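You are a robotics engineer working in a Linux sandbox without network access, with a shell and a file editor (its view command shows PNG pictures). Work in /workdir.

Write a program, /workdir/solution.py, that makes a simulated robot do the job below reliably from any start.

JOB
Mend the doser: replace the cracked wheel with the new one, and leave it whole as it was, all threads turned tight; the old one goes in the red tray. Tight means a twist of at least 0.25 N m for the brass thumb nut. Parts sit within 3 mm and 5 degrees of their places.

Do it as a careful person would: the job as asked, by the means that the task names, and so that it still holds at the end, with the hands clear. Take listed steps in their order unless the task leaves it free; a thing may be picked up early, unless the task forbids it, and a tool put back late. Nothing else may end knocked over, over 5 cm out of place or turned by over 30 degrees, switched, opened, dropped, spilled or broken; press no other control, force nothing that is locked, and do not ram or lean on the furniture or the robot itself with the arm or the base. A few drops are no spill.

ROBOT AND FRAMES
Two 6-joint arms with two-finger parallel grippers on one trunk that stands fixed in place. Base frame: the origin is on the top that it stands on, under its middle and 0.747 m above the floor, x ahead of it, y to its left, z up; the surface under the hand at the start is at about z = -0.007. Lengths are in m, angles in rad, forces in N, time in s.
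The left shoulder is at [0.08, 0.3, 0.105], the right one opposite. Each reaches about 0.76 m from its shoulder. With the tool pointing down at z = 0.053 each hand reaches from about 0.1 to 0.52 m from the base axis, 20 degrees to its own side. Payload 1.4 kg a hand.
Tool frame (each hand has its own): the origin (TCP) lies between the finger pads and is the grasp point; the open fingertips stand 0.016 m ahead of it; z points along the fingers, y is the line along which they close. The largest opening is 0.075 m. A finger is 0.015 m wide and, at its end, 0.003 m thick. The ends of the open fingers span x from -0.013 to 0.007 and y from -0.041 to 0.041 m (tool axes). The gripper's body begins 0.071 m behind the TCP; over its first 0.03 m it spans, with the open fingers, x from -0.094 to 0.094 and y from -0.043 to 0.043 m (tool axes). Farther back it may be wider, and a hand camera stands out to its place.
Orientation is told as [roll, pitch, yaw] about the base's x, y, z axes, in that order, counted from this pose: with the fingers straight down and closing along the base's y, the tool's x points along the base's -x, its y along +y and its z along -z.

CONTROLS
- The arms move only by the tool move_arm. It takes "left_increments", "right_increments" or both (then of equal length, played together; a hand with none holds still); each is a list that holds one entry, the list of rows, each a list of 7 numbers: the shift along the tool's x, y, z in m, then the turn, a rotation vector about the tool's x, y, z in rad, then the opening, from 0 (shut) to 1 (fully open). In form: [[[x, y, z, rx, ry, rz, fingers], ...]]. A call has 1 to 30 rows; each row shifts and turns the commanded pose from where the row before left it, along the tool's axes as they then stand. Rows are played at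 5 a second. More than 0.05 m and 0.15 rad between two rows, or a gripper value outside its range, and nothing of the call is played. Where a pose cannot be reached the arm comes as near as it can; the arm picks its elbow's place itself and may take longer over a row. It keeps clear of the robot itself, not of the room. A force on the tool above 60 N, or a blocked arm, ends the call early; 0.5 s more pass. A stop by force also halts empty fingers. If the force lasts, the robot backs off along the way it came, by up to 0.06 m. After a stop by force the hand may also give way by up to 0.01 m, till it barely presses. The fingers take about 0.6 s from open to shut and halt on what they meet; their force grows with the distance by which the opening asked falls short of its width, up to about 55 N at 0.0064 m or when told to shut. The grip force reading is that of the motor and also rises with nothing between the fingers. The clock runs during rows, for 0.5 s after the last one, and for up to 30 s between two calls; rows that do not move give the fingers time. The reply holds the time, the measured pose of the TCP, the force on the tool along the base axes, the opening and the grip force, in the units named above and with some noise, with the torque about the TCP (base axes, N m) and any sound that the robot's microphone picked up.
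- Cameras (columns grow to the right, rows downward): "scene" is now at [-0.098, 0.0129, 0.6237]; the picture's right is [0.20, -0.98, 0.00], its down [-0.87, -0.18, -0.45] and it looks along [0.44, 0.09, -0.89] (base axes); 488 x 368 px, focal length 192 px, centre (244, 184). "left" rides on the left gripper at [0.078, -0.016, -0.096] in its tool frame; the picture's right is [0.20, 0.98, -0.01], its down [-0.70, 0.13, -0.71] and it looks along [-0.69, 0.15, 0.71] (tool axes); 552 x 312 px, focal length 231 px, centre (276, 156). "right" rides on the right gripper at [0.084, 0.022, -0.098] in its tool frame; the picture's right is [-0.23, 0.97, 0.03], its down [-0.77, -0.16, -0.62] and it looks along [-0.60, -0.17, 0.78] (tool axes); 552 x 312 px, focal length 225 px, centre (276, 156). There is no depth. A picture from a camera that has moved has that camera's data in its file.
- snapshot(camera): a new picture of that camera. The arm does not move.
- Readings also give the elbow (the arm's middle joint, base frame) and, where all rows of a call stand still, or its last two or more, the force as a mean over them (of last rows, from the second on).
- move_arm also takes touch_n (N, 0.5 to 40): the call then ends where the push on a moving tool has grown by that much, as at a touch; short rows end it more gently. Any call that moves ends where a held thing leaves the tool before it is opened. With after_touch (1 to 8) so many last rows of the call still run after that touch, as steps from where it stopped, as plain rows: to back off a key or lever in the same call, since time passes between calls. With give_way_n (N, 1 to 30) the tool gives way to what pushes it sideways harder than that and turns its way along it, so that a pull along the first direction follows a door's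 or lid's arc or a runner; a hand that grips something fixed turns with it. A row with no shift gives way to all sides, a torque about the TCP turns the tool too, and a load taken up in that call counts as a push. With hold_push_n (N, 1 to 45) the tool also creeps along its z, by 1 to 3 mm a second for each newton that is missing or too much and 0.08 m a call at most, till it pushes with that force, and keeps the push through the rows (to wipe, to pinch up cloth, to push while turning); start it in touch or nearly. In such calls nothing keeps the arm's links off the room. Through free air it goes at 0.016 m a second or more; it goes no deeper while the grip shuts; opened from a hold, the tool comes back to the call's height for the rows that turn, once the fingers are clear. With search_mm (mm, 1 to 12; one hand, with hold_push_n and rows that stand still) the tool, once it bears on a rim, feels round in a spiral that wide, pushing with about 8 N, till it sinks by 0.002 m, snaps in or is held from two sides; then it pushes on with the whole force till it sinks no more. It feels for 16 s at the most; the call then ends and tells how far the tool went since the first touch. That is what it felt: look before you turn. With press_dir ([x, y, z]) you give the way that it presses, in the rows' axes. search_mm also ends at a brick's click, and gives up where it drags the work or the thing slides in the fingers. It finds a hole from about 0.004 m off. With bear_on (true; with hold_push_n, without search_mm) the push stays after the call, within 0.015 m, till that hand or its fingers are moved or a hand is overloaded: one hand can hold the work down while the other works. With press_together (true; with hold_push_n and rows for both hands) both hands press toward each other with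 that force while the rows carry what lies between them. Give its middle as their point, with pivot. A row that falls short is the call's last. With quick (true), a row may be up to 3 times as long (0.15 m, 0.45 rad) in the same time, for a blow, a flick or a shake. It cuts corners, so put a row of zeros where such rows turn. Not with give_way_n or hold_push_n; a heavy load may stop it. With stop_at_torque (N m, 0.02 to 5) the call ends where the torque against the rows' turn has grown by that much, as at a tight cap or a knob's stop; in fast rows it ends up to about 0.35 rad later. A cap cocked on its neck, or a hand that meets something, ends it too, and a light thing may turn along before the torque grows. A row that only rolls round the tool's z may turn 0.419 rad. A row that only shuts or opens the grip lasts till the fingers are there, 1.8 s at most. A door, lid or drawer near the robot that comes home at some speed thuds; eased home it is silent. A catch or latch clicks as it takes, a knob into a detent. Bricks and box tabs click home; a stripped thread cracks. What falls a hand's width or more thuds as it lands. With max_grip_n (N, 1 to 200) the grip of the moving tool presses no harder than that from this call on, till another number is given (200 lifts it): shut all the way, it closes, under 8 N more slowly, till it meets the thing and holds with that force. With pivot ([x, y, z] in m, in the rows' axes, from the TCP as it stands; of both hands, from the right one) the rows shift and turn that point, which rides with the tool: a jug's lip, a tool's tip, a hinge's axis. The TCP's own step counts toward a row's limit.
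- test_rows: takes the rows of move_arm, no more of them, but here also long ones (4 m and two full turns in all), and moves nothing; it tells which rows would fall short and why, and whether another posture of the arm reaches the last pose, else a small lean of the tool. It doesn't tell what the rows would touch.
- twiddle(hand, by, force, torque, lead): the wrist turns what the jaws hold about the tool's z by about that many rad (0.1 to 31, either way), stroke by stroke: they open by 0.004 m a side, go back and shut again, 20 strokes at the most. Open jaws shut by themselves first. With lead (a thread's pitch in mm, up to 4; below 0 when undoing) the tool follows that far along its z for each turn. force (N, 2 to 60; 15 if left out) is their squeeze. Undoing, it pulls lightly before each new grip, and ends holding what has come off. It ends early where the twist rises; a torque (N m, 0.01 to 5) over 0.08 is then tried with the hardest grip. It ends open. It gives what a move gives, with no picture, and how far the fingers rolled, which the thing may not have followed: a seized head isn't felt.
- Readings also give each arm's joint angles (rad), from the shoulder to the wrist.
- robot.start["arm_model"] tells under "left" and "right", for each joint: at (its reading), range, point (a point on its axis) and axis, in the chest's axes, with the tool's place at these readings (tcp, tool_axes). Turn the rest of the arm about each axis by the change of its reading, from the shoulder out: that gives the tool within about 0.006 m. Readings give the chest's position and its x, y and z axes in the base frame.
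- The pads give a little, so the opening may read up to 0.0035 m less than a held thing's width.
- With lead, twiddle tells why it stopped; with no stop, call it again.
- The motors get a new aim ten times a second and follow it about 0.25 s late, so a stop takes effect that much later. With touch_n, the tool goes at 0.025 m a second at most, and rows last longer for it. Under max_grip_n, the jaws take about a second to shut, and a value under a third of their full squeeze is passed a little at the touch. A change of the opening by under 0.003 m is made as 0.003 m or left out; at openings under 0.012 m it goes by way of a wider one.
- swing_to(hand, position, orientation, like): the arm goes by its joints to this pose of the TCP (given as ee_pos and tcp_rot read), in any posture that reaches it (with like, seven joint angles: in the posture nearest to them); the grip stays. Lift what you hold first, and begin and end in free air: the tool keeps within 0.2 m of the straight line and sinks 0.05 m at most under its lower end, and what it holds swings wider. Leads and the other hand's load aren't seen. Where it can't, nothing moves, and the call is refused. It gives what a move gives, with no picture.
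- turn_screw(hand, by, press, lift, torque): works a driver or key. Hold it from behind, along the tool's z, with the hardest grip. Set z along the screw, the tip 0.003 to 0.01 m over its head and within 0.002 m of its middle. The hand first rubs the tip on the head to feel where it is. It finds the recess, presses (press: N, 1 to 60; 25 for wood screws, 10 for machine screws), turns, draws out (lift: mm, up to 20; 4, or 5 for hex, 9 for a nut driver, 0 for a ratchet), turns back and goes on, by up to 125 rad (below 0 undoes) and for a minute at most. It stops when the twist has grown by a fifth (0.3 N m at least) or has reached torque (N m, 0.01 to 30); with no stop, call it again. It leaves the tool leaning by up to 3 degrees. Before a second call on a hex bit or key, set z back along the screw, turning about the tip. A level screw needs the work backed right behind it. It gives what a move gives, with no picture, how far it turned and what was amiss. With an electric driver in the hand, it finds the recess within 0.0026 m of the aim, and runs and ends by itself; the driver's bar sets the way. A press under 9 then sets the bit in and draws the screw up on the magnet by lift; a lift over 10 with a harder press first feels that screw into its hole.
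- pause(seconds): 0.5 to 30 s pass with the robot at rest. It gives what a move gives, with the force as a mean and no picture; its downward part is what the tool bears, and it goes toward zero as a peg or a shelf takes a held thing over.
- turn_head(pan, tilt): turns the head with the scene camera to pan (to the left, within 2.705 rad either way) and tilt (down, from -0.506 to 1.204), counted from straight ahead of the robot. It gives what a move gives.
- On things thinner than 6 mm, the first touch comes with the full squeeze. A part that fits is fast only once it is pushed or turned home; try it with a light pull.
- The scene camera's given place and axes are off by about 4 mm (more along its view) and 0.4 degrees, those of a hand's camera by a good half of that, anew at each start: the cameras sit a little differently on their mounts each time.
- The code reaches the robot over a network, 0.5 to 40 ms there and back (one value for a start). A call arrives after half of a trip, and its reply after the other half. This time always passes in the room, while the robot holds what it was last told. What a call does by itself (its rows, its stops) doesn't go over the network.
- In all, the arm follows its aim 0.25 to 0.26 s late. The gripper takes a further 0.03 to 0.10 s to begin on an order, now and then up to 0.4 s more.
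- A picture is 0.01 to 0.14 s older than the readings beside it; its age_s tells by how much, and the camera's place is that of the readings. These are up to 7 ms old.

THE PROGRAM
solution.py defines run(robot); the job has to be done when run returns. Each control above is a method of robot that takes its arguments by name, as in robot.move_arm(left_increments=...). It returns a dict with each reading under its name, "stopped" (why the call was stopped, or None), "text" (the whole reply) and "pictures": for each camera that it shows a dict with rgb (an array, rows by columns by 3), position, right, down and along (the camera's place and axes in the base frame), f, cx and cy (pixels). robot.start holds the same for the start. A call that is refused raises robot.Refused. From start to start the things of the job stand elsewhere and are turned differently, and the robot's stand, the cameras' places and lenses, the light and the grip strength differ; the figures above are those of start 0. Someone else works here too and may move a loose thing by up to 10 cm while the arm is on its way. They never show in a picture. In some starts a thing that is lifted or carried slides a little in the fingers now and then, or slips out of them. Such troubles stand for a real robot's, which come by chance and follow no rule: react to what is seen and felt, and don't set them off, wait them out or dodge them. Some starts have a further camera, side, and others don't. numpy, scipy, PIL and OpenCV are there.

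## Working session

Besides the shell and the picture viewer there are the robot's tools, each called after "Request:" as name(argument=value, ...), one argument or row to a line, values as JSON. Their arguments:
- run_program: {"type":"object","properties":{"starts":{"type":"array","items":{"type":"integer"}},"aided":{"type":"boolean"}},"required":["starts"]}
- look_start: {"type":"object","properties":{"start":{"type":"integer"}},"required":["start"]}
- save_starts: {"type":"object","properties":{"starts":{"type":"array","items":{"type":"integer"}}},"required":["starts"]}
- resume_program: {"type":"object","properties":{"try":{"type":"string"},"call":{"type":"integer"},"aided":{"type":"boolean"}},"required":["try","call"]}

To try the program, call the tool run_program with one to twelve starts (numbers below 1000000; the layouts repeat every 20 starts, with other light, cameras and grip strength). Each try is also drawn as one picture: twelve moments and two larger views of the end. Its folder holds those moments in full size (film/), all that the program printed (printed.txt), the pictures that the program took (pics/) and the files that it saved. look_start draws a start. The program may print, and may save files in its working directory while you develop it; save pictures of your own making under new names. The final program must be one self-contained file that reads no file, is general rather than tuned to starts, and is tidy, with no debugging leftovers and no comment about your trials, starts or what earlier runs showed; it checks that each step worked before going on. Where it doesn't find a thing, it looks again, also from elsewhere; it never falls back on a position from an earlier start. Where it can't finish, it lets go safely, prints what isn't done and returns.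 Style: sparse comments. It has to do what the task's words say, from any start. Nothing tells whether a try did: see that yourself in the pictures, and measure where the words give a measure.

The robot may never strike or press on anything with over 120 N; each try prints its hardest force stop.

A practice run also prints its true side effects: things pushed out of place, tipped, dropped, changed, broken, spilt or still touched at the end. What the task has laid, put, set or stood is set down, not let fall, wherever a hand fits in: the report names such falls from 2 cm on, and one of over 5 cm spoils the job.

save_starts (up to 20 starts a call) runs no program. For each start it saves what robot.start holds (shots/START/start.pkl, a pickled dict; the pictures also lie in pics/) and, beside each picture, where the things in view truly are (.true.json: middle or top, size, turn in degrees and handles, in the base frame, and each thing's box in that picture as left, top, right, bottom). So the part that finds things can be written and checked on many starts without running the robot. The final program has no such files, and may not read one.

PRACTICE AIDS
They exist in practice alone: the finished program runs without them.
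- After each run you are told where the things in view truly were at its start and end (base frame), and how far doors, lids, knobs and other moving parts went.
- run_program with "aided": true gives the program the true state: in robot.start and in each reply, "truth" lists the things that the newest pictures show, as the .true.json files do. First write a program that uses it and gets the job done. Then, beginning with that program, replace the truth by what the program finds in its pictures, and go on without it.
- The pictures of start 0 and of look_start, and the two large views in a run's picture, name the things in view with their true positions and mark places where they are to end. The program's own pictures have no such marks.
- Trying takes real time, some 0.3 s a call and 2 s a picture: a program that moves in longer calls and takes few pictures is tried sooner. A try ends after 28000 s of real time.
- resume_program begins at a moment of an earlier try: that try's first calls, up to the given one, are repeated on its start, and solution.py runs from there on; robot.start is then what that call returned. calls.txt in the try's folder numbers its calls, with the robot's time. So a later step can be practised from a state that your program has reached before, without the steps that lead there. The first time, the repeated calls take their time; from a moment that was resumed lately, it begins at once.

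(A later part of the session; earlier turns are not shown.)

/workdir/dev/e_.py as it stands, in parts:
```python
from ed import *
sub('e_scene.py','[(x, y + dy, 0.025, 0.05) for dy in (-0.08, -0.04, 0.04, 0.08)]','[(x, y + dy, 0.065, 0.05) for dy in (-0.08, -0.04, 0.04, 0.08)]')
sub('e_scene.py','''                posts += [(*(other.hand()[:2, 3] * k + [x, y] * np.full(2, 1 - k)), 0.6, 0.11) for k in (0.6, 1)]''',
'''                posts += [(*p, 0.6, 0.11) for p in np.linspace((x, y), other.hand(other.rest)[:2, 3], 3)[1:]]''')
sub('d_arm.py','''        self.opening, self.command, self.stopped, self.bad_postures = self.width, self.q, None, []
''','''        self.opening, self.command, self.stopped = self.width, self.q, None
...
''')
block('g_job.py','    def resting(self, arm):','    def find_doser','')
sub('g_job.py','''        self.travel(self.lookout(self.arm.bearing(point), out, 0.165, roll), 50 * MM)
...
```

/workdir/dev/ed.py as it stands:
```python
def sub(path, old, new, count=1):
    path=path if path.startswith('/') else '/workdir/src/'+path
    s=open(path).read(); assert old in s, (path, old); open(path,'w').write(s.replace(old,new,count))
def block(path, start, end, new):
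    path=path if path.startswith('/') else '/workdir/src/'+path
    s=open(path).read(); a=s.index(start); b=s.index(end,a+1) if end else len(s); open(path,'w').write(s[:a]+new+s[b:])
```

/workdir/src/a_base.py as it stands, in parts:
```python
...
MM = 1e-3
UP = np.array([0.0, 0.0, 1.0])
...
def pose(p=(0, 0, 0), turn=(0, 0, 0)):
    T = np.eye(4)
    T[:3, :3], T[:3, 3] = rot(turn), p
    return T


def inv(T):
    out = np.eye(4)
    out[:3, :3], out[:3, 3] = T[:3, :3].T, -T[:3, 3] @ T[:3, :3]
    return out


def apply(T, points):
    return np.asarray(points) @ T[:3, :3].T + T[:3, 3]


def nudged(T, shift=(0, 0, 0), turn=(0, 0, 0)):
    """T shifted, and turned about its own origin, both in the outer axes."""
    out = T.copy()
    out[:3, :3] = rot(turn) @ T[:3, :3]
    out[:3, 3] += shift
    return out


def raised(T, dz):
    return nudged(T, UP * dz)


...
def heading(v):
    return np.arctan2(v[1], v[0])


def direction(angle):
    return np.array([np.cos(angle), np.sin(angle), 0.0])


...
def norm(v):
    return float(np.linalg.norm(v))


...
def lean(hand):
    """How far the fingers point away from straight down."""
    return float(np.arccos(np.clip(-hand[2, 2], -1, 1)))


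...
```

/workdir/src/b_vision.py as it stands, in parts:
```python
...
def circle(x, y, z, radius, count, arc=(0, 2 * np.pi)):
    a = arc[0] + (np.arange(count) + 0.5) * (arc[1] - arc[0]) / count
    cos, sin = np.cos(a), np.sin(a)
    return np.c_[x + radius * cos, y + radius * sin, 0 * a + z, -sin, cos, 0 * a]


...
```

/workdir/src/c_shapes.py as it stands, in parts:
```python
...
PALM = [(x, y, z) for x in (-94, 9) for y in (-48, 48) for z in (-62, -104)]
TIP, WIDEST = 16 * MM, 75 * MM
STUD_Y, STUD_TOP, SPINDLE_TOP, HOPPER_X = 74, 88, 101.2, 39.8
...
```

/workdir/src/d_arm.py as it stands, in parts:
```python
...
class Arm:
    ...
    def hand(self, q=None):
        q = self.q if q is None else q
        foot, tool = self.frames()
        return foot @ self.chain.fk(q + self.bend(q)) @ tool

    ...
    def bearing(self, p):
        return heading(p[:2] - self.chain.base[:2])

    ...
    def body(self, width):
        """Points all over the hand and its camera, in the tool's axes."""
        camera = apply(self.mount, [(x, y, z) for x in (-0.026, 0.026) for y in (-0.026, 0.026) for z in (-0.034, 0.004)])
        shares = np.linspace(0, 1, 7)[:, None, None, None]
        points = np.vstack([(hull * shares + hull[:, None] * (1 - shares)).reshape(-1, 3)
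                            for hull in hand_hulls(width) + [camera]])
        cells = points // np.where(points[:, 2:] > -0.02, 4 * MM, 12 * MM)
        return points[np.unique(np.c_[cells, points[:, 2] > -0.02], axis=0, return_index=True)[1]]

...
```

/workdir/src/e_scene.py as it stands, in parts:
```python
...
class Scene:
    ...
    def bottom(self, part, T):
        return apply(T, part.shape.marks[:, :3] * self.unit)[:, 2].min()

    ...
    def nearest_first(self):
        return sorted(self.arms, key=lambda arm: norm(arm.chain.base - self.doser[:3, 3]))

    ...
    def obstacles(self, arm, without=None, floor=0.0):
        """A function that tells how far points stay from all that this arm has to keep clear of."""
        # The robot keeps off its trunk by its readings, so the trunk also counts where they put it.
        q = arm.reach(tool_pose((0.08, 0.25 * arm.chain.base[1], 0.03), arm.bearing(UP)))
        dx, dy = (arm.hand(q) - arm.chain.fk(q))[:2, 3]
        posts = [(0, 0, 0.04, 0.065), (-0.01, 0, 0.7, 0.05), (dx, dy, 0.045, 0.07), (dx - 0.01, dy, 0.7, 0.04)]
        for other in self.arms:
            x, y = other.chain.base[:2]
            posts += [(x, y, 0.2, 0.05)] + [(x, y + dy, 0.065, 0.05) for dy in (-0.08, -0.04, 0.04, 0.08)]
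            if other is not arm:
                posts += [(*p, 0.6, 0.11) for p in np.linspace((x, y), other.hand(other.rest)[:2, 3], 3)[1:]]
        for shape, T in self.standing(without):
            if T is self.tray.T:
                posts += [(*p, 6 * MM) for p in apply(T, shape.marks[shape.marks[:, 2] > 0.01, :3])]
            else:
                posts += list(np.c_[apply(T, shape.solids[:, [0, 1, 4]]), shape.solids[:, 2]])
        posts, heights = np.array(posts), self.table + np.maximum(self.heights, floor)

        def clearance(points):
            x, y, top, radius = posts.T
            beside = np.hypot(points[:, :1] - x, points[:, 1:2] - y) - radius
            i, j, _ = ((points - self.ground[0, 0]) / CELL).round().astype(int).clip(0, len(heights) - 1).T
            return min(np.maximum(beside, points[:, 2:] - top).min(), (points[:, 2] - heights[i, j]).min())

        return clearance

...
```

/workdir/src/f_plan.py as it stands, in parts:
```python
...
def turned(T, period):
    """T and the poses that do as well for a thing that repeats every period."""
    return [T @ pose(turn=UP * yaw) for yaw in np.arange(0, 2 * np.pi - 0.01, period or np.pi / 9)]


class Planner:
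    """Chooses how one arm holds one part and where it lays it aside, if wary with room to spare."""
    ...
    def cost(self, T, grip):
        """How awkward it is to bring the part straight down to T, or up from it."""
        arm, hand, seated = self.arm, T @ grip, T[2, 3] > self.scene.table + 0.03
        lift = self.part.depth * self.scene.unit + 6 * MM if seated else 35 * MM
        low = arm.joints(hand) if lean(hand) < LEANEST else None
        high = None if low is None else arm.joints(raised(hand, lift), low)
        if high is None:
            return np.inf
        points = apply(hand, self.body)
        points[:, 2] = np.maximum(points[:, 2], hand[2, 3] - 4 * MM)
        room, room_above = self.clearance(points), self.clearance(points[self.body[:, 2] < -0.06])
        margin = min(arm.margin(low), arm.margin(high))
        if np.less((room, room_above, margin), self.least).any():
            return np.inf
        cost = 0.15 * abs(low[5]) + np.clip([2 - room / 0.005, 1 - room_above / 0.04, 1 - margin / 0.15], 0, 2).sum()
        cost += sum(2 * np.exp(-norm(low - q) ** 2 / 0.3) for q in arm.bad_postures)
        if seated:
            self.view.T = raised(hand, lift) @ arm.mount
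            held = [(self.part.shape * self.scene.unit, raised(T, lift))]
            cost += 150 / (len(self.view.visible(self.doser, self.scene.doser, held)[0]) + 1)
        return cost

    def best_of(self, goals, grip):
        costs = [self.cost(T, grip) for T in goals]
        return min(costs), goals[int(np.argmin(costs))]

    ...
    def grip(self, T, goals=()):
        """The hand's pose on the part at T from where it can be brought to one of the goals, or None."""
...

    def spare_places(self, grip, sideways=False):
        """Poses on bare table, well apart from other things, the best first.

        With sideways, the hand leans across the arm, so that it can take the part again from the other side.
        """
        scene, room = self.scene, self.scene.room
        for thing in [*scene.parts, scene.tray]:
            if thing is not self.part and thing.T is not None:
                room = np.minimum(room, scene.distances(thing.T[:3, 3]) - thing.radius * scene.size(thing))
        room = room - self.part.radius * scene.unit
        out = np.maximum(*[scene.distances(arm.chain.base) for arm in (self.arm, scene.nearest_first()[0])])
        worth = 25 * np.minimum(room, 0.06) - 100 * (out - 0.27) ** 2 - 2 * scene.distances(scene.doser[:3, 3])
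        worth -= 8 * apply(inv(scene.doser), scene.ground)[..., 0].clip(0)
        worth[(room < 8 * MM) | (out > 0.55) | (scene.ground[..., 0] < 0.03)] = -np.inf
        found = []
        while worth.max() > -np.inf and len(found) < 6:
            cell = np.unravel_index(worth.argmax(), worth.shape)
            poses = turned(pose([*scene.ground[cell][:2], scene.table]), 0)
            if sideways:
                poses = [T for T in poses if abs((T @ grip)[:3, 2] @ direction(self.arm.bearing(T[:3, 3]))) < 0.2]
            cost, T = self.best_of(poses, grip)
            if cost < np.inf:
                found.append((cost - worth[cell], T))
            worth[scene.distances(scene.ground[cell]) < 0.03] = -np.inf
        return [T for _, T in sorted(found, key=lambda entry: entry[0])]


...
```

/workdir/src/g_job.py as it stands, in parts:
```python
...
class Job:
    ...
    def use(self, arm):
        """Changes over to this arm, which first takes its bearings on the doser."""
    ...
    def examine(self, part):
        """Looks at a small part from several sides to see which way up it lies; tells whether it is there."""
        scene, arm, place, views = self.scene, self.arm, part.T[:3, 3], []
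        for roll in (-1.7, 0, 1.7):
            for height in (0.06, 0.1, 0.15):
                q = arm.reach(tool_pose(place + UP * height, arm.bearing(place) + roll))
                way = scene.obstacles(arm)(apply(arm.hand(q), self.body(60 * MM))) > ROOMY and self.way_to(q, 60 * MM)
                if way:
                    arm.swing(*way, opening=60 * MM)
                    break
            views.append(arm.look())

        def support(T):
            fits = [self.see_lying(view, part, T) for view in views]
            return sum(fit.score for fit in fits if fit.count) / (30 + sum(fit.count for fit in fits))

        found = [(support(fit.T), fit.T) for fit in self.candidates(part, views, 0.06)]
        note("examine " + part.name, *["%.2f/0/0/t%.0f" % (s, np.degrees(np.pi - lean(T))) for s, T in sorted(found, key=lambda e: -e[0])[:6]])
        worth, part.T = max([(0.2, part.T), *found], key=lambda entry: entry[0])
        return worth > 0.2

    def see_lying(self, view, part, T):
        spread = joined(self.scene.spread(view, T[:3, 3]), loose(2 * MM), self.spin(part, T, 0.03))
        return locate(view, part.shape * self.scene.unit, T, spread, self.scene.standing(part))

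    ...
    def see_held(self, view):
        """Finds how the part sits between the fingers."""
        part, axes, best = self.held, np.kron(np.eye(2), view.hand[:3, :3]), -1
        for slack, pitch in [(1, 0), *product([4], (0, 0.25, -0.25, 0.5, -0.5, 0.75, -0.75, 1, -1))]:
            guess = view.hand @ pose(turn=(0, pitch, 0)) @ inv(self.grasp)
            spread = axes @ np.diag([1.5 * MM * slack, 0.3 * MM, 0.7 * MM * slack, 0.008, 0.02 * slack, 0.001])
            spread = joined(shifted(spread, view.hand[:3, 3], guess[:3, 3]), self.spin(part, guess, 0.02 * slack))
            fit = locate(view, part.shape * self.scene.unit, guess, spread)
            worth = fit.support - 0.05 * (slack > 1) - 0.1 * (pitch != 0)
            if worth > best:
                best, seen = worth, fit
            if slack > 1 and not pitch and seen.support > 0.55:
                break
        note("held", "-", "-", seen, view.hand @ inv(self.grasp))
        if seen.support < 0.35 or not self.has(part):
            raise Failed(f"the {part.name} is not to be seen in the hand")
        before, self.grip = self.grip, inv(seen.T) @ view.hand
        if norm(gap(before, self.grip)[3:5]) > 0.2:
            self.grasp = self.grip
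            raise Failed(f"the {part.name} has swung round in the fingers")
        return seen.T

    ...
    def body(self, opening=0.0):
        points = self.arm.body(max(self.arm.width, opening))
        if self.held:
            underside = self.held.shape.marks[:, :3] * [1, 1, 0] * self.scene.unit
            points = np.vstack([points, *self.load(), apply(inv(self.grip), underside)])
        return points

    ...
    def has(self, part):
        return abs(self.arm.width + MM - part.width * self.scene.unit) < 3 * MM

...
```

```bash
cd /workdir && cat src/b_vision.py; cat dev/tail.py dev/x7.py dev/ed.py dev/t9.py dev/t12.py
```

```text
# ---------------------------------------------------------------- shapes and pictures

def circle(x, y, z, radius, count, arc=(0, 2 * np.pi)):
    a = arc[0] + (np.arange(count) + 0.5) * (arc[1] - arc[0]) / count
    cos, sin = np.cos(a), np.sin(a)
    return np.c_[x + radius * cos, y + radius * sin, 0 * a + z, -sin, cos, 0 * a]


def polyline(corners, counts):
    corners, marks = np.array(corners, float), []
    for a, b, count in zip(corners, corners[1:], counts):
        along = (np.arange(count)[:, None] + 0.5) / count
        marks.append(np.c_[a + along * (b - a), np.tile((b - a) / norm(b - a), (count, 1))])
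    return np.vstack(marks)


class Shape:
    """What a picture shows of a rigid thing, in mm.

    marks are points on sharp edges with their tangents; rims are marks that show only from
    their left. drums and blocks are upright cylinders (x, y, radius, bottom, top) that hide
    things. Drums also show their sides; blocks do not hide what lies within them.
    """

    def __init__(self, marks=(), drums=(), blocks=(), rims=()):
        self.marks = np.vstack([*marks, *rims])
        self.rim = np.arange(len(self.marks)) >= sum(map(len, marks))
        self.drums = np.array(drums, float).reshape(-1, 5)
        self.blocks = np.array(blocks, float).reshape(-1, 5)
        self.solids = np.vstack([self.drums, self.blocks])

    def __add__(self, other):
        return Shape([shape.marks[~shape.rim] for shape in (self, other)], [*self.drums, *other.drums],
                     [*self.blocks, *other.blocks], [shape.marks[shape.rim] for shape in (self, other)])

    def __mul__(self, scale):
        return self.at(0, 0, 0, scale)

    def at(self, x, y, z, scale=1.0):
        marks, shift = self.marks * np.repeat([scale, 1], 3) + [x, y, z, 0, 0, 0], [x, y, 0, z, z]
        return Shape([marks[~self.rim]], self.drums * scale + shift, self.blocks * scale + shift, [marks[self.rim]])

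    def outline(self, eye):
        marks = [self.marks[~self.rim | (np.cross(self.marks[:, 3:], eye - self.marks[:, :3])[:, 2] > 0)]]
        for x, y, radius, bottom, top in self.drums:
            toward = eye[:2] - [x, y]
            for turn in np.array([-1, 1]) * np.arccos(min(radius / norm(toward), 1)):
                u, v = [x, y] + radius * direction(heading(toward) + turn)[:2]
                marks.append(polyline([(u, v, bottom), (u, v, top)], [5]))
        marks = np.vstack(marks)
        return marks[:, :3], marks[:, 3:]

    def hides(self, points, eye):
        rays, skin = eye - points, 0.2 * MM
        x, y, radius, bottom, top = self.solids.T[:, :, None]
        ends = [np.clip((z - points[:, 2]) / (rays[:, 2] + 1e-9), 0, 1) for z in (bottom + skin, top - skin)]
        enter, leave = np.minimum(*ends), np.maximum(*ends)
        dx, dy = points[:, 0] - x, points[:, 1] - y
        nearest = -(dx * rays[:, 0] + dy * rays[:, 1]) / (rays[:, 0] ** 2 + rays[:, 1] ** 2 + 1e-12)
        t = np.clip(nearest, enter, leave)
        inside = np.hypot(dx + t * rays[:, 0], dy + t * rays[:, 1]) < radius - skin
        within = (np.hypot(dx, dy) < radius - skin) & (enter == 0)
        within[:len(self.drums)] = False
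        return (inside & ~within & (leave > enter)).any(axis=0)


class View:
    """One picture with the pose T of its camera."""
    BINS = 12

    def __init__(self, picture, T):
        self.rgb, self.T = np.asarray(picture["rgb"], np.uint8), T
        self.f, self.centre = picture["f"], np.array([picture["cx"], picture["cy"]]) - 0.5
        self.image = cv2.GaussianBlur(self.rgb.astype(np.float32), (0, 0), 0.7)
        self.height, self.width = self.rgb.shape[:2]
        self.free = np.ones((self.height, self.width), bool)
        self.grain = float(np.median(np.linalg.norm(np.diff(self.image[::4], axis=1), axis=2)))
        self.maps = None

    def project(self, points):
        local = apply(inv(self.T), points)
        return local[..., :2] / np.maximum(local[..., 2:], 1e-4) * self.f + self.centre

    def on_level(self, uv, z):
        uv = np.asarray(uv, float)
        rays = np.concatenate([(uv - self.centre) / self.f, np.ones_like(uv[..., :1])], -1) @ self.T[:3, :3].T
        return self.T[:3, 3] + rays * (z - self.T[2, 3]) / np.minimum(rays[..., 2:], -1e-3)

    def pixels(self, uv):
        return (np.clip(uv[..., 1] + 0.5, 0, self.height - 1).astype(int),
                np.clip(uv[..., 0] + 0.5, 0, self.width - 1).astype(int))

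    def shows(self, points):
        return self.free[self.pixels(self.project(points))]

    def blank_out(self, hulls):
        """Marks the border and these convex bodies as not to be looked at."""
        mask = np.zeros((self.height, self.width), np.uint8)
        for corners in hulls:
            uv = np.clip(self.project(corners), -5000, 5000).round().astype(np.int32)
            cv2.fillConvexPoly(mask, cv2.convexHull(uv), 1)
        mask[[0, -1]] = mask[:, [0, -1]] = 1
        self.free, self.maps = cv2.dilate(mask, np.ones((7, 7), np.uint8)) == 0, None

    def normals(self, points, tangents):
        uv = self.project(points)
        along = self.project(points + 1e-4 * tangents) - uv
        along /= np.linalg.norm(along, axis=-1, keepdims=True) + 1e-12
        return uv, along[..., ::-1] * [1, -1]

    def edges_near(self, uv, normals, reach):
        """How far along its normal each point's best edge lies, and how much it counts."""
        steps = np.arange(-reach - 1, reach + 1.01, 0.5)
        profile = 0
        for aside in (-1, 0, 1):
            middle = uv + aside * normals[:, ::-1] * [1, -1]
            line = (middle[:, None] + normals[:, None] * steps[:, None]).astype(np.float32)
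            profile = profile + cv2.remap(self.image, line, None, cv2.INTER_CUBIC, borderMode=cv2.BORDER_REPLICATE)
        slope = np.linalg.norm(profile[:, 2:] - profile[:, :-2], axis=2) / 3
        before, here, after, steps = slope[:, :-2], slope[:, 1:-1], slope[:, 2:], steps[2:-2]
        floor = 1.2 + 1.5 * self.grain
        peaks = (here >= after) & (here > before) & (here > floor)
        worth = peaks * np.sqrt(np.minimum(here, 40)) * np.exp(-0.5 * (steps / reach) ** 2)
        best = np.arange(len(uv)), worth.argmax(axis=1)
        bend = np.minimum(before[best] - 2 * here[best] + after[best], -1e-6)
        offsets = steps[best[1]] + np.clip(0.25 * (before[best] - after[best]) / bend, -0.5, 0.5)
        return offsets, peaks[best] * np.clip(here[best] / floor / 2 - 0.4, 0, 1)

    def edginess(self, uv, normals):
        """How well the picture's edges, widened a little, agree with these."""
        if self.maps is None:
            dy, dx = np.gradient(self.image, axis=(0, 1))
            xx, yy, xy = (dx * dx).sum(2), (dy * dy).sum(2), (dx * dy).sum(2)
            angle = np.arctan2(2 * xy, xx - yy) / 2
            strength = np.sqrt(xx + yy)
            ridge = (strength / (cv2.dilate(strength, np.ones((3, 3))) + 1e-6)) ** 2
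            strength = np.clip((strength - 1.5 * self.grain - 1) / 8, 0, 1) * ridge * self.free
            maps = []
            for k in range(self.BINS):
                m = (strength * np.cos(angle - k * np.pi / self.BINS) ** 12).astype(np.float32)
                m = cv2.GaussianBlur(cv2.dilate(m, np.ones((3, 3))), (0, 0), 1.0)
                maps.append((m - cv2.blur(m, (25, 25)) - 0.1) * self.free)
            self.maps = np.array(maps, np.float32)
        bins = np.round(np.arctan2(normals[..., 1], normals[..., 0]) / np.pi * self.BINS).astype(int)
        return self.maps[(bins % self.BINS, *self.pixels(uv))]

    def visible(self, shape, T, others=(), whole=False):
        eye = apply(inv(T), self.T[:3, 3])
        points, tangents = shape.outline(eye)
        seen = ~shape.hides(points, eye)
        points, tangents = apply(T, points), tangents @ T[:3, :3].T
        for other, where in others:
            seen &= ~other.hides(apply(inv(where), points), apply(inv(where), self.T[:3, 3]))
        seen &= whole | self.shows(points)
        return points[seen], tangents[seen]

    def rates(self, points, normals, origin):
        """Pixels along the normals for a unit nudge of a body about its origin."""
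        local = apply(inv(self.T), points)
        depth = local[:, 2:]
        push = np.c_[normals, -(normals * local[:, :2] / depth).sum(axis=1)] * self.f / depth @ self.T[:3, :3].T
        return np.c_[push, np.cross(points - origin, push)]


class Sighting:
    """A shape's pose T fitted to the edges of one picture.

    The columns of spread are nudges of guess, each as large as its expected error.
    """
    NOISE = 1.0

    def __init__(self, view, shape, guess, spread, others=(), x=None, reaches=(4, 3, 3, 2, 2, 2)):
        self.view, self.T, self.count, self.support, self.score = view, guess, 0, 0.0, -np.inf
        x = np.zeros(spread.shape[1]) if x is None else x
        for reach in reaches:
            self.T = nudged(guess, *np.split(spread @ x, 2))
            points, tangents = view.visible(shape, self.T, others)
            if len(points) < 8:
                return
            uv, normals = view.normals(points, tangents)
            offsets, found = view.edges_near(uv, normals, reach)
            rates = view.rates(points, normals, self.T[:3, 3])
            J, step, misses = rates @ spread, 0 * x, offsets
            for width in (reach / 2, reach / 3, reach / 4):
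                weights = found / (1 + (misses / width) ** 2) / self.NOISE ** 2
                step = np.linalg.solve(J.T * weights @ J + np.eye(len(x)), J.T * weights @ offsets - x)
                misses = offsets - J @ step
            x = x + step
        self.T = nudged(guess, *np.split(spread @ x, 2))
        self.information = rates.T * weights @ rates
        self.count, self.surprise = len(points), norm(x)
        self.support = float(np.mean(found * np.exp(-(misses / 0.8) ** 2)))
        self.score = (self.support - 0.25) * self.count - 0.5 * self.surprise ** 2


def scan(view, shape, guess, spread, others, count, budget):
    """The best few cells, with their scores, of a grid over the likely poses around guess."""
    points, tangents = view.visible(shape, guess, others, whole=True)
    skip = 1 + len(points) // 140
    points, tangents = points[::skip], tangents[::skip]
    normals = view.normals(points, tangents)[1]
    J = (view.rates(points, normals, guess[:3, 3]) @ spread)[view.shows(points)]
    if len(J) < 8:
        return []
    sizes, axes = np.linalg.svd(J / np.sqrt(len(J)), full_matrices=False)[1:]
    pitch = 1.6
    while np.prod(2 * np.floor(3 * sizes / pitch - 0.5).clip(0) + 1) > budget:
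        pitch *= 1.1
    ranges = [np.arange(-n, n + 1) for n in np.floor(3 * sizes / pitch - 0.5).clip(0)]
    cells = np.stack(np.meshgrid(*ranges), -1).reshape(-1, len(sizes))
    xs = cells * pitch / np.maximum(sizes, 1e-6) @ axes
    likely = (xs ** 2).sum(axis=1) < 12
    cells, xs, scores = cells[likely], xs[likely], []
    for nudges in np.array_split(xs @ spread.T, 1 + len(xs) // 500):
        turns = Rotation.from_rotvec(nudges[:, 3:]).as_matrix().transpose(0, 2, 1)
        moved = (points - guess[:3, 3]) @ turns + (guess[:3, 3] + nudges[:, :3])[:, None]
        scores.append(view.edginess(view.project(moved), normals).sum(axis=1))
    scores, best = np.concatenate(scores) * skip - 0.5 * (xs ** 2).sum(axis=1), []
    while len(best) < count and scores.max() > -np.inf:
        k = scores.argmax()
        best.append((scores[k], xs[k]))
        scores[np.abs(cells - cells[k]).max(axis=1) <= 1] = -np.inf
    return best


def locate(view, shape, guess, spread, others=()):
    starts = [None] + [x for _, x in scan(view, shape, guess, spread, others, 3, 20000) if x.any()]
    return max((Sighting(view, shape, guess, spread, others, x) for x in starts), key=lambda fit: fit.score)


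# ---- development harness
import pickle, time, traceback
np.set_printoptions(precision=1, suppress=True, linewidth=220)
DEV = dict(calls=0, truth={}, reply={}, clock=0, job=None, views=[], pics=0)
LOG = open('log.txt', 'w')
def note(tag, *args):
    out = []; seen = None
    for a in args:
        if isinstance(a, Sighting): seen = a; out.append('%.2f/%d/%.1f' % (a.support, a.count, getattr(a, 'surprise', 0)))
        elif isinstance(a, Arm): out.append('F%s T%s w%.1f' % (a.force, a.torque * 100, a.width * 1e3))
        elif isinstance(a, np.ndarray) and a.shape == (4, 4): out.append(str(gap(a, seen.T) * 1e3) if seen else '-')
        elif isinstance(a, (np.ndarray, float)): out.append(str(np.round(a * 1e3, 1)))
        else: out.append(str(a))
    print('  [%d %.0fs]' % (DEV['calls'], DEV['clock']), tag, ' '.join(' '.join(out).split()), file=LOG, flush=True)
class Spy:
    def __init__(s, robot): s._r = robot; s.start = robot.start; s.Refused = robot.Refused
    def __getattr__(s, name):
        def call(**kw):
            r = getattr(s._r, name)(**kw); DEV['calls'] += 1; DEV['clock'] = r.get('clock', DEV['clock'])
            if name != 'snapshot':
                extra = [l for l in r['text'].split('\n') if l and not l.startswith(('left_', 'right_', 'chest', 'head', 'clock')) and 'joints allow' not in l]
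                if extra: note('TEXT', str(extra)[:300])
            else: DEV['truth'] = [t for t in r.get('truth', []) if 'centre' in t]; DEV['pics'] += 1
            return r
        return call
_look = Arm.look
def look(self):
    v = _look(self); job = DEV['job']; sc = job.scene
    DEV['views'].append(dict(call=DEV['calls'], side=self.side, png=cv2.imencode('.png', v.rgb)[1], f=v.f, c=v.centre + 0.5, q=v.q, w=v.width_read, truth=DEV['truth'], state=state(job, False)))
    return v
Arm.look = look
def state(job, full=True):
    sc = job.scene
    s = dict(arms=[{k: copy.copy(v) for k, v in a.__dict__.items() if k not in ('robot', 'chain', 'first_view')} for a in job.arms],
             scene={k: copy.copy(getattr(sc, k, None)) for k in ('doser', 'first', 'unit', 'table', 'x', 'doubt') + (('ground', 'room', 'votes', 'heights', 'tone') if full else ())},
             things=[{k: copy.copy(v) for k, v in t.__dict__.items() if k != 'shape'} for t in sc.parts + [sc.tray]], arm=job.arms.index(job.arm or job.arms[0]),
             held=None if job.held is None else sc.parts.index(job.held), job={k: copy.copy(v) for k, v in job.__dict__.items() if k not in ('arms', 'arm', 'scene', 'held', 'troubles')})
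    if full: s['records'] = [(job.arms.index(r.arm), *r[1:]) for r in sc.records]
    return s
def restore(job, s):
    sc = job.scene
    for a, d in zip(job.arms, s['arms']): a.__dict__.update(d)
    sc.__dict__.update(s['scene']); job.__dict__.update(s['job']); job.arm = job.arms[s['arm']]
    for t, d in zip(sc.parts + [sc.tray], s['things']): t.__dict__.update({k: v for k, v in d.items() if k in ('T', 'seated', 'seat', 'turn')})
    job.held = None if s['held'] is None else sc.parts[s['held']]
    sc.records = [Record(job.arms[r[0]], *r[1:]) for r in s.get('records', [])]
_run, _Job = run, Job
def run(robot):
    states = {}; t0 = time.time()
    class DevJob(_Job):
        def __init__(s, r): super().__init__(r); DEV['job'] = s; s.k = RESUME[1] if RESUME else 0
        def survey(s):
            if not RESUME: return super().survey()
            restore(s, pickle.load(open('/workdir/runs/%s/states.pkl' % RESUME[0], 'rb'))[RESUME[1]])
            if 'experiment' in globals(): experiment(s); raise SystemError('experiment over')
        def steps(s): return super().steps()[RESUME[1] if RESUME else 0:LAST]
        def attempt(s, step, part):
            states[s.k] = state(s); note('=== step', s.k, step.__name__, part.name); s.k += 1
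            super().attempt(step, part)
    globals()['Job'] = DevJob
    try: _run(Spy(robot))
    except Exception as e:
        note('EXC', traceback.format_exc()); print('CRASH:', repr(e))
    finally:
        print('calls', DEV['calls'], 'pics', DEV['pics'], 'clock', DEV['clock'], 'real %.0f' % (time.time() - t0))
        pickle.dump(states, open('states.pkl', 'wb')); pickle.dump(DEV['views'], open('views.pkl', 'wb'))
def _steps(job):
    sc = job.scene
    def make():
        st = {'drop': True}
        def drop(part):
            job.fetch(part, turned(sc.seat(part), 0)); arm = job.arm
            if st.pop('drop', None):
                T = Planner(sc, arm, part).spare_places(job.grip)[0]; b = arm.bearing(T[:3, 3])
                job.travel(arm.reach(tool_pose(T[:3, 3] + UP * 0.085, b, 0.8)))
                arm.grip(0.06)
                raise Failed('injected')
            note('RESULT', part.name, str([(t['centre'], t['tilt']) for t in DEV['truth'] if part.name[-4:] in t['name']]))
            job.lay_aside()
        return drop
    return [('drop', make(), p) for p in (sc.knob, sc.nuts[0], sc.knob, sc.nuts[0], sc.knob, sc.nuts[0])]
_Job.steps = _steps
def sub(path, old, new, count=1):
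    path=path if path.startswith('/') else '/workdir/src/'+path
    s=open(path).read(); assert old in s, (path, old); open(path,'w').write(s.replace(old,new,count))
def block(path, start, end, new):
    path=path if path.startswith('/') else '/workdir/src/'+path
    s=open(path).read(); a=s.index(start); b=s.index(end,a+1) if end else len(s); open(path,'w').write(s[:a]+new+s[b:])
# offline dry run of planning and routes
from common import *
ims=[]
for i in map(int,sys.argv[2:]):
    d,arms,views,sc=cached(i); t0=time.time()
    for P in (sc.new,sc.tray):
        t=d['things'][P.name]; P.T=pose([*t['centre'][:2],sc.table],UP*np.radians(t['yaw']))
    sc.map_table([v for v in views if v.tag!='wheel'])
    job=Job.__new__(Job); job.arms=list(arms.values()); job.scene=sc; job.held=None
    main,far=sc.nearest_first(); job.arm=main; 
    for a in (main,far): a.rest=min((job.perch(a,b,1.6,.33) for b in (0,.6)),key=lambda q:apply(inv(sc.doser),a.hand(q)[:3,3])[0])
    far.q=far.rest; out=[]; trail=[]
    p=sc.doser[:3,3]; main.q=job.lookout(main.bearing(p),np.clip(norm((p-main.chain.base)[:2]),.19,.42),0.165,1.6)
    def go(H,tag=''):
        t1=time.time(); g=main.reach(H); R=job.way_to(g)
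        if not R: out.append('NO WAY '+tag)
        else:
            cl=sc.obstacles(main); b=job.body(); z=max(main.hand(q)[2,3] for q in R); c=min(cl(apply(main.hand(q),b)) for q in R)
            if z>0.21 or c<0.003 or time.time()-t1>2: out.append('(%s z%.2f c%.0f %.0fs)'%(tag,z,c*1e3,time.time()-t1))
        main.q=g
    def desc(H): return 'r%.2f %.1f p%.1f'%(norm((H[:3,3]-main.chain.base)[:2]),main.joints(H)[5],np.pi-slant(H))
    pl=Planner(sc,main,sc.cover).spare_places(tool_pose(sc.cover.handle*sc.unit,0)); sc.cover.T=pl[0] if pl else None
    for words,_,P in job.steps():
        src=sc.seat(P) if P.seated else P.T
        goals=() if words=='take off' else turned(raised(sc.tray.T,0.003),0) if P is sc.old else turned(sc.seat(P),P.period or (0 if P in sc.nuts else 2*np.pi))
        G=Planner(sc,main,P).grip(src,goals)
        if G is None: out.append('NO GRIP '+P.name); P.seated=not P.seated; continue
        main.width=job.opening(P); go(raised(src@G,job.overlap(P)+(0.01 if P.seated else 0.02)),'to '+P.name)
        main.q=main.reach(raised(src@G,P.depth*sc.unit+0.004 if P.seated else 0.015)); was=P.seated; P.seated=False; P.T=None; job.held,job.grip=P,G
        pl=Planner(sc,main,P); Ts=[pl.best_of(goals,G)[1]] if goals else pl.spare_places(G)
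        if not Ts: out.append('NO PLACE '+P.name); break
        T=Ts[0]; go(raised(T@G,0.03 if was else P.depth*sc.unit+0.008),'with '+P.name); job.held=None; P.seated=not was; P.T=T if was else None
        if was: trail.append((P,T))
        if P in(sc.old,sc.new,sc.cover) or np.pi-slant(G)>0.01: out.append('%s %s>%s'%(P.name[:3],desc(src@G),desc(T@G)[:-5]))
    go(main.hand(main.rest),'rest')
    print(i,'%.0fs'%(time.time()-t0),' | '.join(out),flush=True)
    g=sc.ground[80:250]; col=np.array([np.where(v.shows(g)[...,None],v.image[v.pixels(v.project(g))],np.nan) for v in views]); m=np.ascontiguousarray(np.nan_to_num(np.nanmedian(col,0)).astype(np.uint8))
    cv2.drawContours(m,cv2.findContours((sc.heights[80:250]>0).astype(np.uint8),cv2.RETR_LIST,cv2.CHAIN_APPROX_NONE)[0],-1,(255,0,255),1)
    for (P,T),c in zip(trail,[(0,0,0),(255,255,0),(255,160,0),(0,0,255)]):
        ij=((apply(T,P.shape.marks[:,:3]*sc.unit)-g[0,0])[:,:2]/CELL).round().astype(int); m[ij[:,0],ij[:,1]]=c
    ims.append(label(np.ascontiguousarray(m[::-1,::-1]),i))
grid(ims,4,sys.argv[1],1.2)
# offline stress: parts at random places, from random lookouts
from common import *
import re,common
rng=np.random.default_rng(int(sys.argv[1]))
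for run in sys.argv[3:]:
    states=pickle.load(open(run+'/states.pkl','rb'))
    e,job,v=next(runviews(run.split('/')[-1])); sc=job.scene
    for n in range(int(sys.argv[2])):
        k=rng.choice([5,6,7,8,9]); 
        if k not in states: continue
        common.restore(job,copy.deepcopy(states[k])); P=job.steps()[k][2]; t0=time.time()
        while True:
            share=rng.uniform(0,1)*(rng.random()<0.5)
            p=P.T[:3,3]*(1-share)+share*sc.doser[:3,3]+direction(rng.uniform(0,7))*rng.uniform(0.03,0.1)
            r=P.radius*sc.unit*(0.7 if P is sc.cover else 1)
            x,y,_=apply(inv(sc.doser),p)/sc.unit
            if max(abs(x-5)-60,abs(y)-92)*sc.unit<r: continue
            if any(norm(p-t.T[:3,3])<r+t.radius*sc.size(t)*0.8 for t in sc.lying(P)): continue
            if norm(p[:2])<0.065+r or (abs(p[0]-0.06)<0.05+r and abs(abs(p[1])-0.3)<0.12+r): continue
            i,j,_=((p-sc.ground[0,0])/CELL).round().astype(int)
            if sc.heights[i,j]>0: continue
            break
        P.T=job.on_table(nudged(P.T,p-P.T[:3,3],UP*rng.normal()*0.2))
        arm=job.arm; arm.width=0.015
        while True:
            q=job.lookout(np.clip(arm.bearing(p)+rng.normal()*0.5,-1.5,1.5),rng.choice([.2,.3,.4]),0.15,rng.choice([0,1.5,-1.5]))
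            if sc.obstacles(arm)(apply(arm.hand(q),job.body()))>ROOMY: break
        arm.q=q; goals=turned(sc.seat(P),P.period or (0 if P in sc.nuts else 2*np.pi)); out=[]
        for aims,a,wary in product((goals,()),sc.nearest_first(),(True,False)):
            G=Planner(sc,a,P,wary).grip(P.T,aims)
            if G is not None: break
        if G is None: out.append('NO GRIP')
        else:
            if not aims: out.append('regrasp')
            if a is not arm: out.append('far'); arm.q=arm.rest; job.arm=a
            if not wary: out.append('tight')
            g=a.reach(raised(P.T@G,job.overlap(P)+0.02))
            if not job.way_to(g,job.opening(P)+0.008): out.append('NO WAY to')
            if aims and a is arm:
                a.q=a.reach(raised(P.T@G,0.015)); job.held,job.grip,P.T=P,G,None; a.width=P.width*sc.unit
                T=Planner(sc,a,P,False).best_of(goals,G)[1]
                if not job.way_to(a.reach(raised(T@G,P.depth*sc.unit+0.008))): out.append('NO WAY with')
        print(run[-8:],P.name,p[:2],'doser frame',np.array([x,y]).round(),'%.0fs'%(time.time()-t0),*out,flush=True)
```

```bash
cd /workdir/dev && cp -r ../src src_037 && cat > e40.py <<'EOF'
from ed import *
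# 1
sub('g_job.py','''        def support(T):
            fits = [self.see_lying(view, part, T) for view in views]
            return sum(fit.score for fit in fits if fit.count) / (30 + sum(fit.count for fit in fits))
''','''        def support(T):
            return sum(fit.score for fit in [self.see_lying(view, part, T) for view in views] if fit.count)
''')
sub('g_job.py','''max([(0.2, part.T), *found], key=lambda entry: entry[0])
        return worth > 0.2''','''max([(40, part.T), *found], key=lambda entry: entry[0])
        return worth > 40''')
sub('g_job.py','''        scene, arm, place, views = self.scene, self.arm, part.T[:3, 3], []
''','''        scene, place, views = self.scene, part.T[:3, 3], []
        arm = min(scene.nearest_first(), key=lambda arm: max(norm((place - arm.chain.base)[:2]), 0.45))
        self.use(arm)
''')
# 2
sub('c_shapes.py','TIP, WIDEST =','WRIST = np.vstack([circle(-42, 0, z, 50, 8)[:, :3] for z in (-104, -260)])\nTIP, WIDEST =')
sub('d_arm.py','''        cells = points // np.where(points[:, 2:] > -0.02, 4 * MM, 12 * MM)
        return points[np.unique(np.c_[cells, points[:, 2] > -0.02], axis=0, return_index=True)[1]]''',
'''        cells = points // np.where(points[:, 2:] > -0.02, 4 * MM, 12 * MM)
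        return np.vstack([points[np.unique(np.c_[cells, points[:, 2] > -0.02], axis=0, return_index=True)[1]], WRIST * MM])''')
sub('c_shapes.py','circle(-42, 0, z, 50, 8)[:, :3] for z in (-104, -260)]','circle(-42, 0, z, 50, 12)[:, :3] for z in range(-260, -104, 26)]')
# 3
sub('f_plan.py','''        room, room_above = self.clearance(points), self.clearance(points[self.body[:, 2] < -0.06])
        margin = min(arm.margin(low), arm.margin(high))
        if np.less((room, room_above, margin), self.least).any():
''','''        upper = points[self.body[:, 2] < -0.06]
        room, room_above = self.clearance(points), self.clearance(np.maximum(upper, [-1, -1, self.scene.table + 0.04]))
        margin = min(arm.margin(low), arm.margin(high))
        if np.less((room, room_above, margin), self.least).any() or upper[:, 2].min() < self.scene.table + 8 * MM:
''')
# 4
sub('f_plan.py','''    def spare_places(self, grip, sideways=False):
        """Poses on bare table, well apart from other things, the best first.

        With sideways, the hand leans across the arm, so that it can take the part again from the other side.
        """
''','''    def spare_places(self, *grips):
        """Poses on bare table that suit all these grips, well apart from other things, the best first."""
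''')
sub('f_plan.py','''            poses = turned(pose([*scene.ground[cell][:2], scene.table]), 0)
            if sideways:
                poses = [T for T in poses if abs((T @ grip)[:3, 2] @ direction(self.arm.bearing(T[:3, 3]))) < 0.2]
            cost, T = self.best_of(poses, grip)
''','''            cost, T = self.best_of(turned(pose([*scene.ground[cell][:2], scene.table]), 0), *grips)
''')
sub('f_plan.py','''    def best_of(self, goals, grip):
        costs = [self.cost(T, grip) for T in goals]
''','''    def best_of(self, goals, *grips):
        costs = [max(self.cost(T, grip) for grip in grips) for T in goals]
''')
# 6
sub('e_scene.py','(*p, 0.6, 0.11)','(*p, 0.6, 0.13)')
EOF
python e40.py; grep -n "def lay_aside" -A 18 ../src/g_job.py; cat common.py | head -70
```

```text
359:    def lay_aside(self, goals=()):
360-        """Sets the held part down on bare table, as nearly upright as the hand can lean."""
361-        axis = np.cross(UP, self.grip[:3, 2])
362-        for most, wary in ((0.78, True), (0.7, False), (0.63, False), (0.5, False)):
363-            tilt = pose(turn=axis / (norm(axis) + 1e-9) * max(lean(self.grip) - most, 0))
364-            tilt = raised(tilt, -self.scene.bottom(self.held, tilt))
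365-            planner = Planner(self.scene, self.arm, self.held, wary)
366-            places = planner.spare_places(tilt @ self.grip, sideways=tilt[2, 2] < 0.7)
367-            if places:
368-                break
369-        note("lay aside", most / 1000, lean(self.grip) / 1000)
370-        if goals and is_upright(tilt):
371-            places.sort(key=lambda T: planner.grip(T, goals) is None)
372-        self.set_down([T @ tilt for T in places])
373-
374-    def lower(self, goal):
375-        """Lets the hand down to goal in short pushes; gives how far above it the hand stays."""
376-        arm, left, stalls = self.arm, gap(goal, self.arm.hand())[2], 0
377-        while left > 0.5 * MM and stalls < 2:
import sys,pickle,time
sys.path.insert(0,'/workdir/dev')
from show import *
import glob
for f in sorted(glob.glob('/workdir/src/*.py')): exec(compile(open(f).read(),f,'exec'))
np.set_printoptions(precision=2,suppress=True,linewidth=200)
def toolT(r,side): return pose(r[side+'_ee_pos'],Rotation.from_euler('xyz',r[side+'_tcp_rot']).as_rotvec())@np.diag([-1.,1,-1,1])
def camT(p): return pose(p['position'],Rotation.from_matrix(np.array([p['right'],p['down'],p['along']]).T).as_rotvec())
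def mkview(pic,tool,mount,w):
    v=View(pic,tool@mount); v.blank_out([apply(tool,h) for h in hand_hulls(w)]); v.tool=tool; return v
def draw(v,items,S=2,im=None):
    if im is None:
        im=cv2.resize(v.rgb,None,fx=S,fy=S,interpolation=cv2.INTER_CUBIC)
        cn=cv2.findContours(cv2.resize(v.free.astype(np.uint8),None,fx=S,fy=S),cv2.RETR_LIST,cv2.CHAIN_APPROX_NONE)[0]; cv2.drawContours(im,cn,-1,(90,90,255),1)
    for P,col in items:
        for u in v.project(P):
            x,y=((u+0.5)*S).round().astype(int)
            if 1<=x<im.shape[1]-1 and 1<=y<im.shape[0]-1: im[y-1:y+1,x-1:x+1]=col
    return im
def about(point,origin,shift,turn):
    B=np.diag([shift]*3+[turn]*3); B[:3,3:]=np.cross(np.eye(3),origin-point).T*turn; return B
def mounts(i,d):
    X=pickle.load(open('/workdir/dev/mount.pkl','rb'))
    return {s:nudged(inv(toolT(d['start'],s))@camT(d['start']['pictures'][s]),X[2*i+k,:3],X[2*i+k,3:]) for k,s in enumerate(('left','right'))}
def truthdoser(t):
    c=t['doser cover']; s=(c['size'][0]+c['size'][1]+c['size'][2]+t['new wheel']['size'][0]+t['new wheel']['size'][1])/(0.174+0.1176+0.052+0.0987+0.1)
    z=np.mean([t['new wheel']['foot_top_z'][0],t['red tray']['foot_top_z'][0],c['foot_top_z'][0]-0.0657*s,c['foot_top_z'][1]-0.1176*s])
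    return pose([*np.mean([t[k]['centre'][:2] for k in('cracked wheel','black doser knob')],0),z],UP*np.radians(c['yaw']+90)),s
def replay(i):
    d=load(i)
    class R: start=d['start']
    arms={s:Arm(R,s) for s in('left','right')}; views=[]
    for s in arms: views.append(HandView(d['start']['pictures'][s],arms[s])); views[-1].tag='start'
    for e in d['log']:
        a=arms[e['side']]; a.read(e['last'],np.sign(e['dq'])); views.append(HandView(e['pic'],a)); views[-1].tag=e['tag']
    return d,arms,views
def cached(i):
    d,arms,views=replay(i); c=pickle.load(open(f'/workdir/data/c{i}.pkl','rb')); sc=Scene(list(arms.values()))
    for k,a in arms.items(): a.mount,a.errors=c['mounts'][k],c['errors'][k]
    sc.doser,sc.unit,sc.doubt=c['doser'],c['unit'],c['doubt']; sc.table=sc.doser[2,3]
    for v in views: v.place()
    return d,arms,views,sc
def runviews(run):
    """yields (entry, job, view) with the job's state as it was at each picture"""
    import re
    run=glob.glob('/workdir/runs/'+run)[0]; i=int(re.search(r'start(\d+)',run)[1])%20; d=load(i)
    class R: start=d['start']; Refused=Exception
    job=Job(R); src=open('/workdir/dev/tail.py').read(); exec(src[src.index('def restore'):src.index('def run(')],globals())
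    for e in pickle.load(open(run+'/views.pkl','rb')):
        restore(job,e['state']); a=job.arms[e['side']=='right']
        yield e,job,HandView(dict(rgb=cv2.imdecode(e['png'],1),f=e['f'],cx=e['c'][0],cy=e['c'][1]),a)
def crop(v,items,at,S=3,w=300,h=260):
    im=draw(v,items,S=S); c=v.project(at)*S
    x,y=int(np.clip(c[0]-w/2,0,im.shape[1]-w)),int(np.clip(c[1]-h/2,0,im.shape[0]-h)); return im[y:y+h,x:x+w]
def note(*a): pass
```

```bash
cd /workdir/dev && cat > e41.py <<'EOF'
from ed import *
block('f_plan.py','        points = apply(hand, self.body)\n','            return np.inf\n        cost = 0.15','''        points, table = apply(hand, self.body), self.scene.table
        upper = points[self.body[:, 2] < -0.06]
        room = self.clearance(np.maximum(points, [-1, -1, hand[2, 3] - 4 * MM]))
        room_above = self.clearance(np.maximum(upper, [-1, -1, table + 0.04]))
        margin = min(arm.margin(low), arm.margin(high))
        if np.less((room, room_above, margin), self.least).any() or upper[:, 2].min() < table + 8 * MM:
''')
sub('g_job.py','''        axis = np.cross(UP, self.grip[:3, 2])
        for most, wary in ((0.78, True), (0.7, False), (0.63, False), (0.5, False)):
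            tilt = pose(turn=axis / (norm(axis) + 1e-9) * max(lean(self.grip) - most, 0))
            tilt = raised(tilt, -self.scene.bottom(self.held, tilt))
            planner = Planner(self.scene, self.arm, self.held, wary)
            places = planner.spare_places(tilt @ self.grip, sideways=tilt[2, 2] < 0.7)
            if places:
''','''        axis = direction(heading(self.grip[:3, 2]) + np.pi / 2)
        for wary, most in product((True, False), (0.78, 0.68, 0.58, 0.48)):
            tilt = pose(turn=axis * max(lean(self.grip) - most, 0))
            tilt = raised(tilt, -self.scene.bottom(self.held, tilt))
            planner, grips = Planner(self.scene, self.arm, self.held, wary), [tilt @ self.grip]
            if tilt[2, 2] < 0.7:
                # The part will stay on its side, so it has to be taken again with the opposite lean.
                grips.append(nudged(grips[0], turn=axis * (most + 0.55)))
            places = planner.spare_places(*grips)
            if places:
''')
sub('g_job.py','''        part, axes, best = self.held, np.kron(np.eye(2), view.hand[:3, :3]), -1
        for slack''','''        part, axes, best = self.held, np.kron(np.eye(2), view.hand[:3, :3]), -1
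        if part.upset and self.has(part):
            return view.hand @ inv(self.grip)
        for slack''')
EOF
python e41.py; sed -i 's/np.pi-slant(/lean(/g' t9.py; export OMP_NUM_THREADS=1 OPENBLAS_NUM_THREADS=1; (python t9.py /tmp/a.png 0 1 2 3 4 5 6 7 8 9 > /tmp/a.txt 2>&1 &  python t9.py /tmp/b.png 10 11 12 13 14 15 16 17 18 19 > /tmp/b.txt 2>&1; wait); cat /tmp/a.txt /tmp/b.txt
```

```text
0 13s kno r0.33 0.0 p0.5>r0.26 -0.2 | cov r0.37 0.5 p0.2>r0.28 0.1 | cra r0.33 -0.5 p0.0>r0.42 0.3 | new r0.32 0.2 p0.0>r0.33 -0.5 | cov r0.28 0.1 p0.2>r0.37 0.5 | kno r0.26 -0.2 p0.5>r0.33 0.0
/workdir/dev/t9.py:37: RuntimeWarning: All-NaN slice encountered
  g=sc.ground[80:250]; col=np.array([np.where(v.shows(g)[...,None],v.image[v.pixels(v.project(g))],np.nan) for v in views]); m=np.ascontiguousarray(np.nan_to_num(np.nanmedian(col,0)).astype(np.uint8))
1 73s cov r0.38 -0.3 p0.2>r0.29 0.0 | NO WAY with cracked wheel | cra r0.35 0.1 p0.8>r0.54 -0.9 | new r0.31 -0.1 p0.0>r0.35 0.5 | cov r0.29 0.0 p0.2>r0.38 -0.3
2 14s kno r0.30 -0.5 p0.5>r0.27 -0.2 | cov r0.33 -1.1 p0.0>r0.32 -0.1 | cra r0.30 -0.6 p0.0>r0.45 -1.1 | new r0.13 0.8 p0.0>r0.30 -0.6 | cov r0.32 -0.1 p0.0>r0.33 -1.1 | kno r0.27 -0.2 p0.5>r0.30 -0.5
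3 33s (with knob z0.16 c7 2s) | (to left thumb nut z0.14 c9 3s) | (to right thumb nut z0.16 c9 4s) | (with cover z0.17 c18 3s) | cov r0.19 0.7 p0.0>r0.41 -0.5 | cra r0.15 0.5 p0.0>r0.27 0.1 | (to new wheel z0.14 c17 3s) | (with new wheel z0.15 c-1 1s) | new r0.30 -0.3 p0.0>r0.15 0.5 | cov r0.41 -0.5 p0.0>r0.19 0.7
4 15s kno r0.28 -0.2 p0.5>r0.32 0.0 | cov r0.31 -0.9 p0.0>r0.25 -0.1 | cra r0.28 -0.4 p0.0>r0.43 -0.5 | (with new wheel z0.15 c2 1s) | new r0.21 0.3 p0.0>r0.28 -0.4 | cov r0.25 -0.1 p0.0>r0.31 -0.9 | kno r0.32 0.0 p0.5>r0.28 -0.2
5 25s cov r0.23 -1.0 p0.0>r0.20 0.3 | (with cracked wheel z0.16 c18 3s) | cra r0.25 -1.5 p0.3>r0.54 1.9 | new r0.34 0.2 p0.0>r0.25 -1.2 | (with cover z0.16 c10 2s) | cov r0.20 0.3 p0.0>r0.23 -1.0 | (with knob z0.15 c6 2s)
6 16s kno r0.36 -0.4 p0.3>r0.27 -0.8 | cov r0.40 0.4 p0.3>r0.29 0.1 | cra r0.36 -0.4 p0.3>r0.49 0.1 | (to new wheel z0.10 c18 3s) | new r0.41 -1.3 p0.2>r0.36 -0.9 | cov r0.29 0.1 p0.3>r0.40 0.4 | kno r0.27 -0.8 p0.3>r0.36 -0.4
7 15s kno r0.28 -0.3 p0.3>r0.27 -0.1 | cov r0.32 -1.2 p0.0>r0.27 -0.1 | cra r0.28 -0.5 p0.0>r0.42 0.4 | new r0.23 0.7 p0.0>r0.28 -0.5 | cov r0.27 -0.1 p0.0>r0.32 -1.2 | kno r0.27 -0.1 p0.3>r0.28 -0.3
8 15s cov r0.35 -0.9 p0.0>r0.29 -0.1 | cra r0.32 -0.7 p0.0>r0.50 1.8 | new r0.35 -0.2 p0.0>r0.32 -0.5 | cov r0.29 -0.1 p0.0>r0.35 -0.9
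9 21s cov r0.37 -1.9 p0.0>r0.23 -0.2 | cra r0.34 0.5 p0.6>r0.55 -0.9 | new r0.30 -0.4 p0.0>r0.34 0.6 | cov r0.23 -0.2 p0.0>r0.37 -1.9 | (with left thumb nut z0.13 c11 3s)
10 16s cov r0.37 0.3 p0.2>r0.31 0.1 | cra r0.33 0.4 p0.3>r0.50 0.4 | (with new wheel z0.15 c-5 0s) | new r0.14 0.7 p0.0>r0.33 0.3 | cov r0.31 0.1 p0.2>r0.37 0.3
/workdir/dev/t9.py:37: RuntimeWarning: All-NaN slice encountered
  g=sc.ground[80:250]; col=np.array([np.where(v.shows(g)[...,None],v.image[v.pixels(v.project(g))],np.nan) for v in views]); m=np.ascontiguousarray(np.nan_to_num(np.nanmedian(col,0)).astype(np.uint8))
11 16s cov r0.38 -0.2 p0.2>r0.31 0.1 | cra r0.34 0.7 p0.5>r0.52 0.5 | new r0.24 0.3 p0.2>r0.34 0.4 | cov r0.31 0.1 p0.2>r0.38 -0.2
12 13s kno r0.35 -0.5 p0.5>r0.28 -0.7 | cov r0.39 0.3 p0.2>r0.29 -0.1 | cra r0.35 1.9 p0.3>r0.51 1.8 | (with new wheel z0.29 c10 0s) | new r0.42 -0.4 p0.8>r0.35 -1.1 | cov r0.29 -0.1 p0.2>r0.39 0.3 | kno r0.28 -0.7 p0.5>r0.35 -0.5
13 14s kno r0.30 -0.3 p0.5>r0.22 -1.0 | cov r0.34 -0.0 p0.2>r0.31 0.1 | cra r0.30 -0.3 p0.3>r0.47 0.1 | new r0.35 0.0 p0.2>r0.30 -0.3 | cov r0.31 0.1 p0.2>r0.34 -0.0 | kno r0.22 -1.0 p0.5>r0.30 -0.3
14 15s kno r0.29 -0.2 p0.3>r0.24 0.3 | cov r0.34 0.3 p0.2>r0.31 -0.0 | cra r0.29 -0.5 p0.2>r0.41 0.0 | new r0.37 1.3 p0.0>r0.29 -0.4 | cov r0.31 -0.0 p0.2>r0.34 0.3 | kno r0.24 0.3 p0.3>r0.29 -0.2
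15 13s kno r0.31 -0.1 p0.5>r0.25 0.5 | cov r0.35 -0.1 p0.2>r0.29 -0.1 | cra r0.31 -0.1 p0.2>r0.42 -0.1 | new r0.35 -0.2 p0.0>r0.31 -0.6 | cov r0.29 -0.1 p0.2>r0.35 -0.1 | kno r0.25 0.5 p0.5>r0.31 -0.1
16 16s kno r0.30 -0.3 p0.5>r0.29 0.2 | cov r0.34 -0.3 p0.2>r0.31 -0.0 | cra r0.30 -0.5 p0.0>r0.45 -1.3 | new r0.28 0.2 p0.0>r0.30 -0.5 | cov r0.31 -0.0 p0.2>r0.34 -0.3
17 22s cov r0.34 -0.2 p0.2>r0.31 -0.1 | cra r0.30 0.4 p0.5>r0.52 0.6 | (to new wheel z0.10 c19 3s) | new r0.34 0.3 p0.0>r0.30 0.3 | cov r0.31 -0.1 p0.2>r0.34 -0.2
18 20s cov r0.35 -1.9 p0.0>r0.30 -0.2 | (to cracked wheel z0.13 c10 2s) | (with cracked wheel z0.22 c10 0s) | cra r0.31 0.4 p0.8>r0.51 -0.4 | new r0.26 0.3 p0.0>r0.31 0.3 | cov r0.30 -0.2 p0.0>r0.35 -1.9
19 19s kno r0.34 0.5 p0.3>r0.27 0.0 | cov r0.38 -0.3 p0.2>r0.29 -0.7 | cra r0.34 -0.0 p0.5>r0.54 0.3 | new r0.31 0.1 p0.2>r0.34 -0.0 | cov r0.29 0.0 p0.2>r0.38 0.4 | kno r0.27 0.0 p0.3>r0.34 0.5
```

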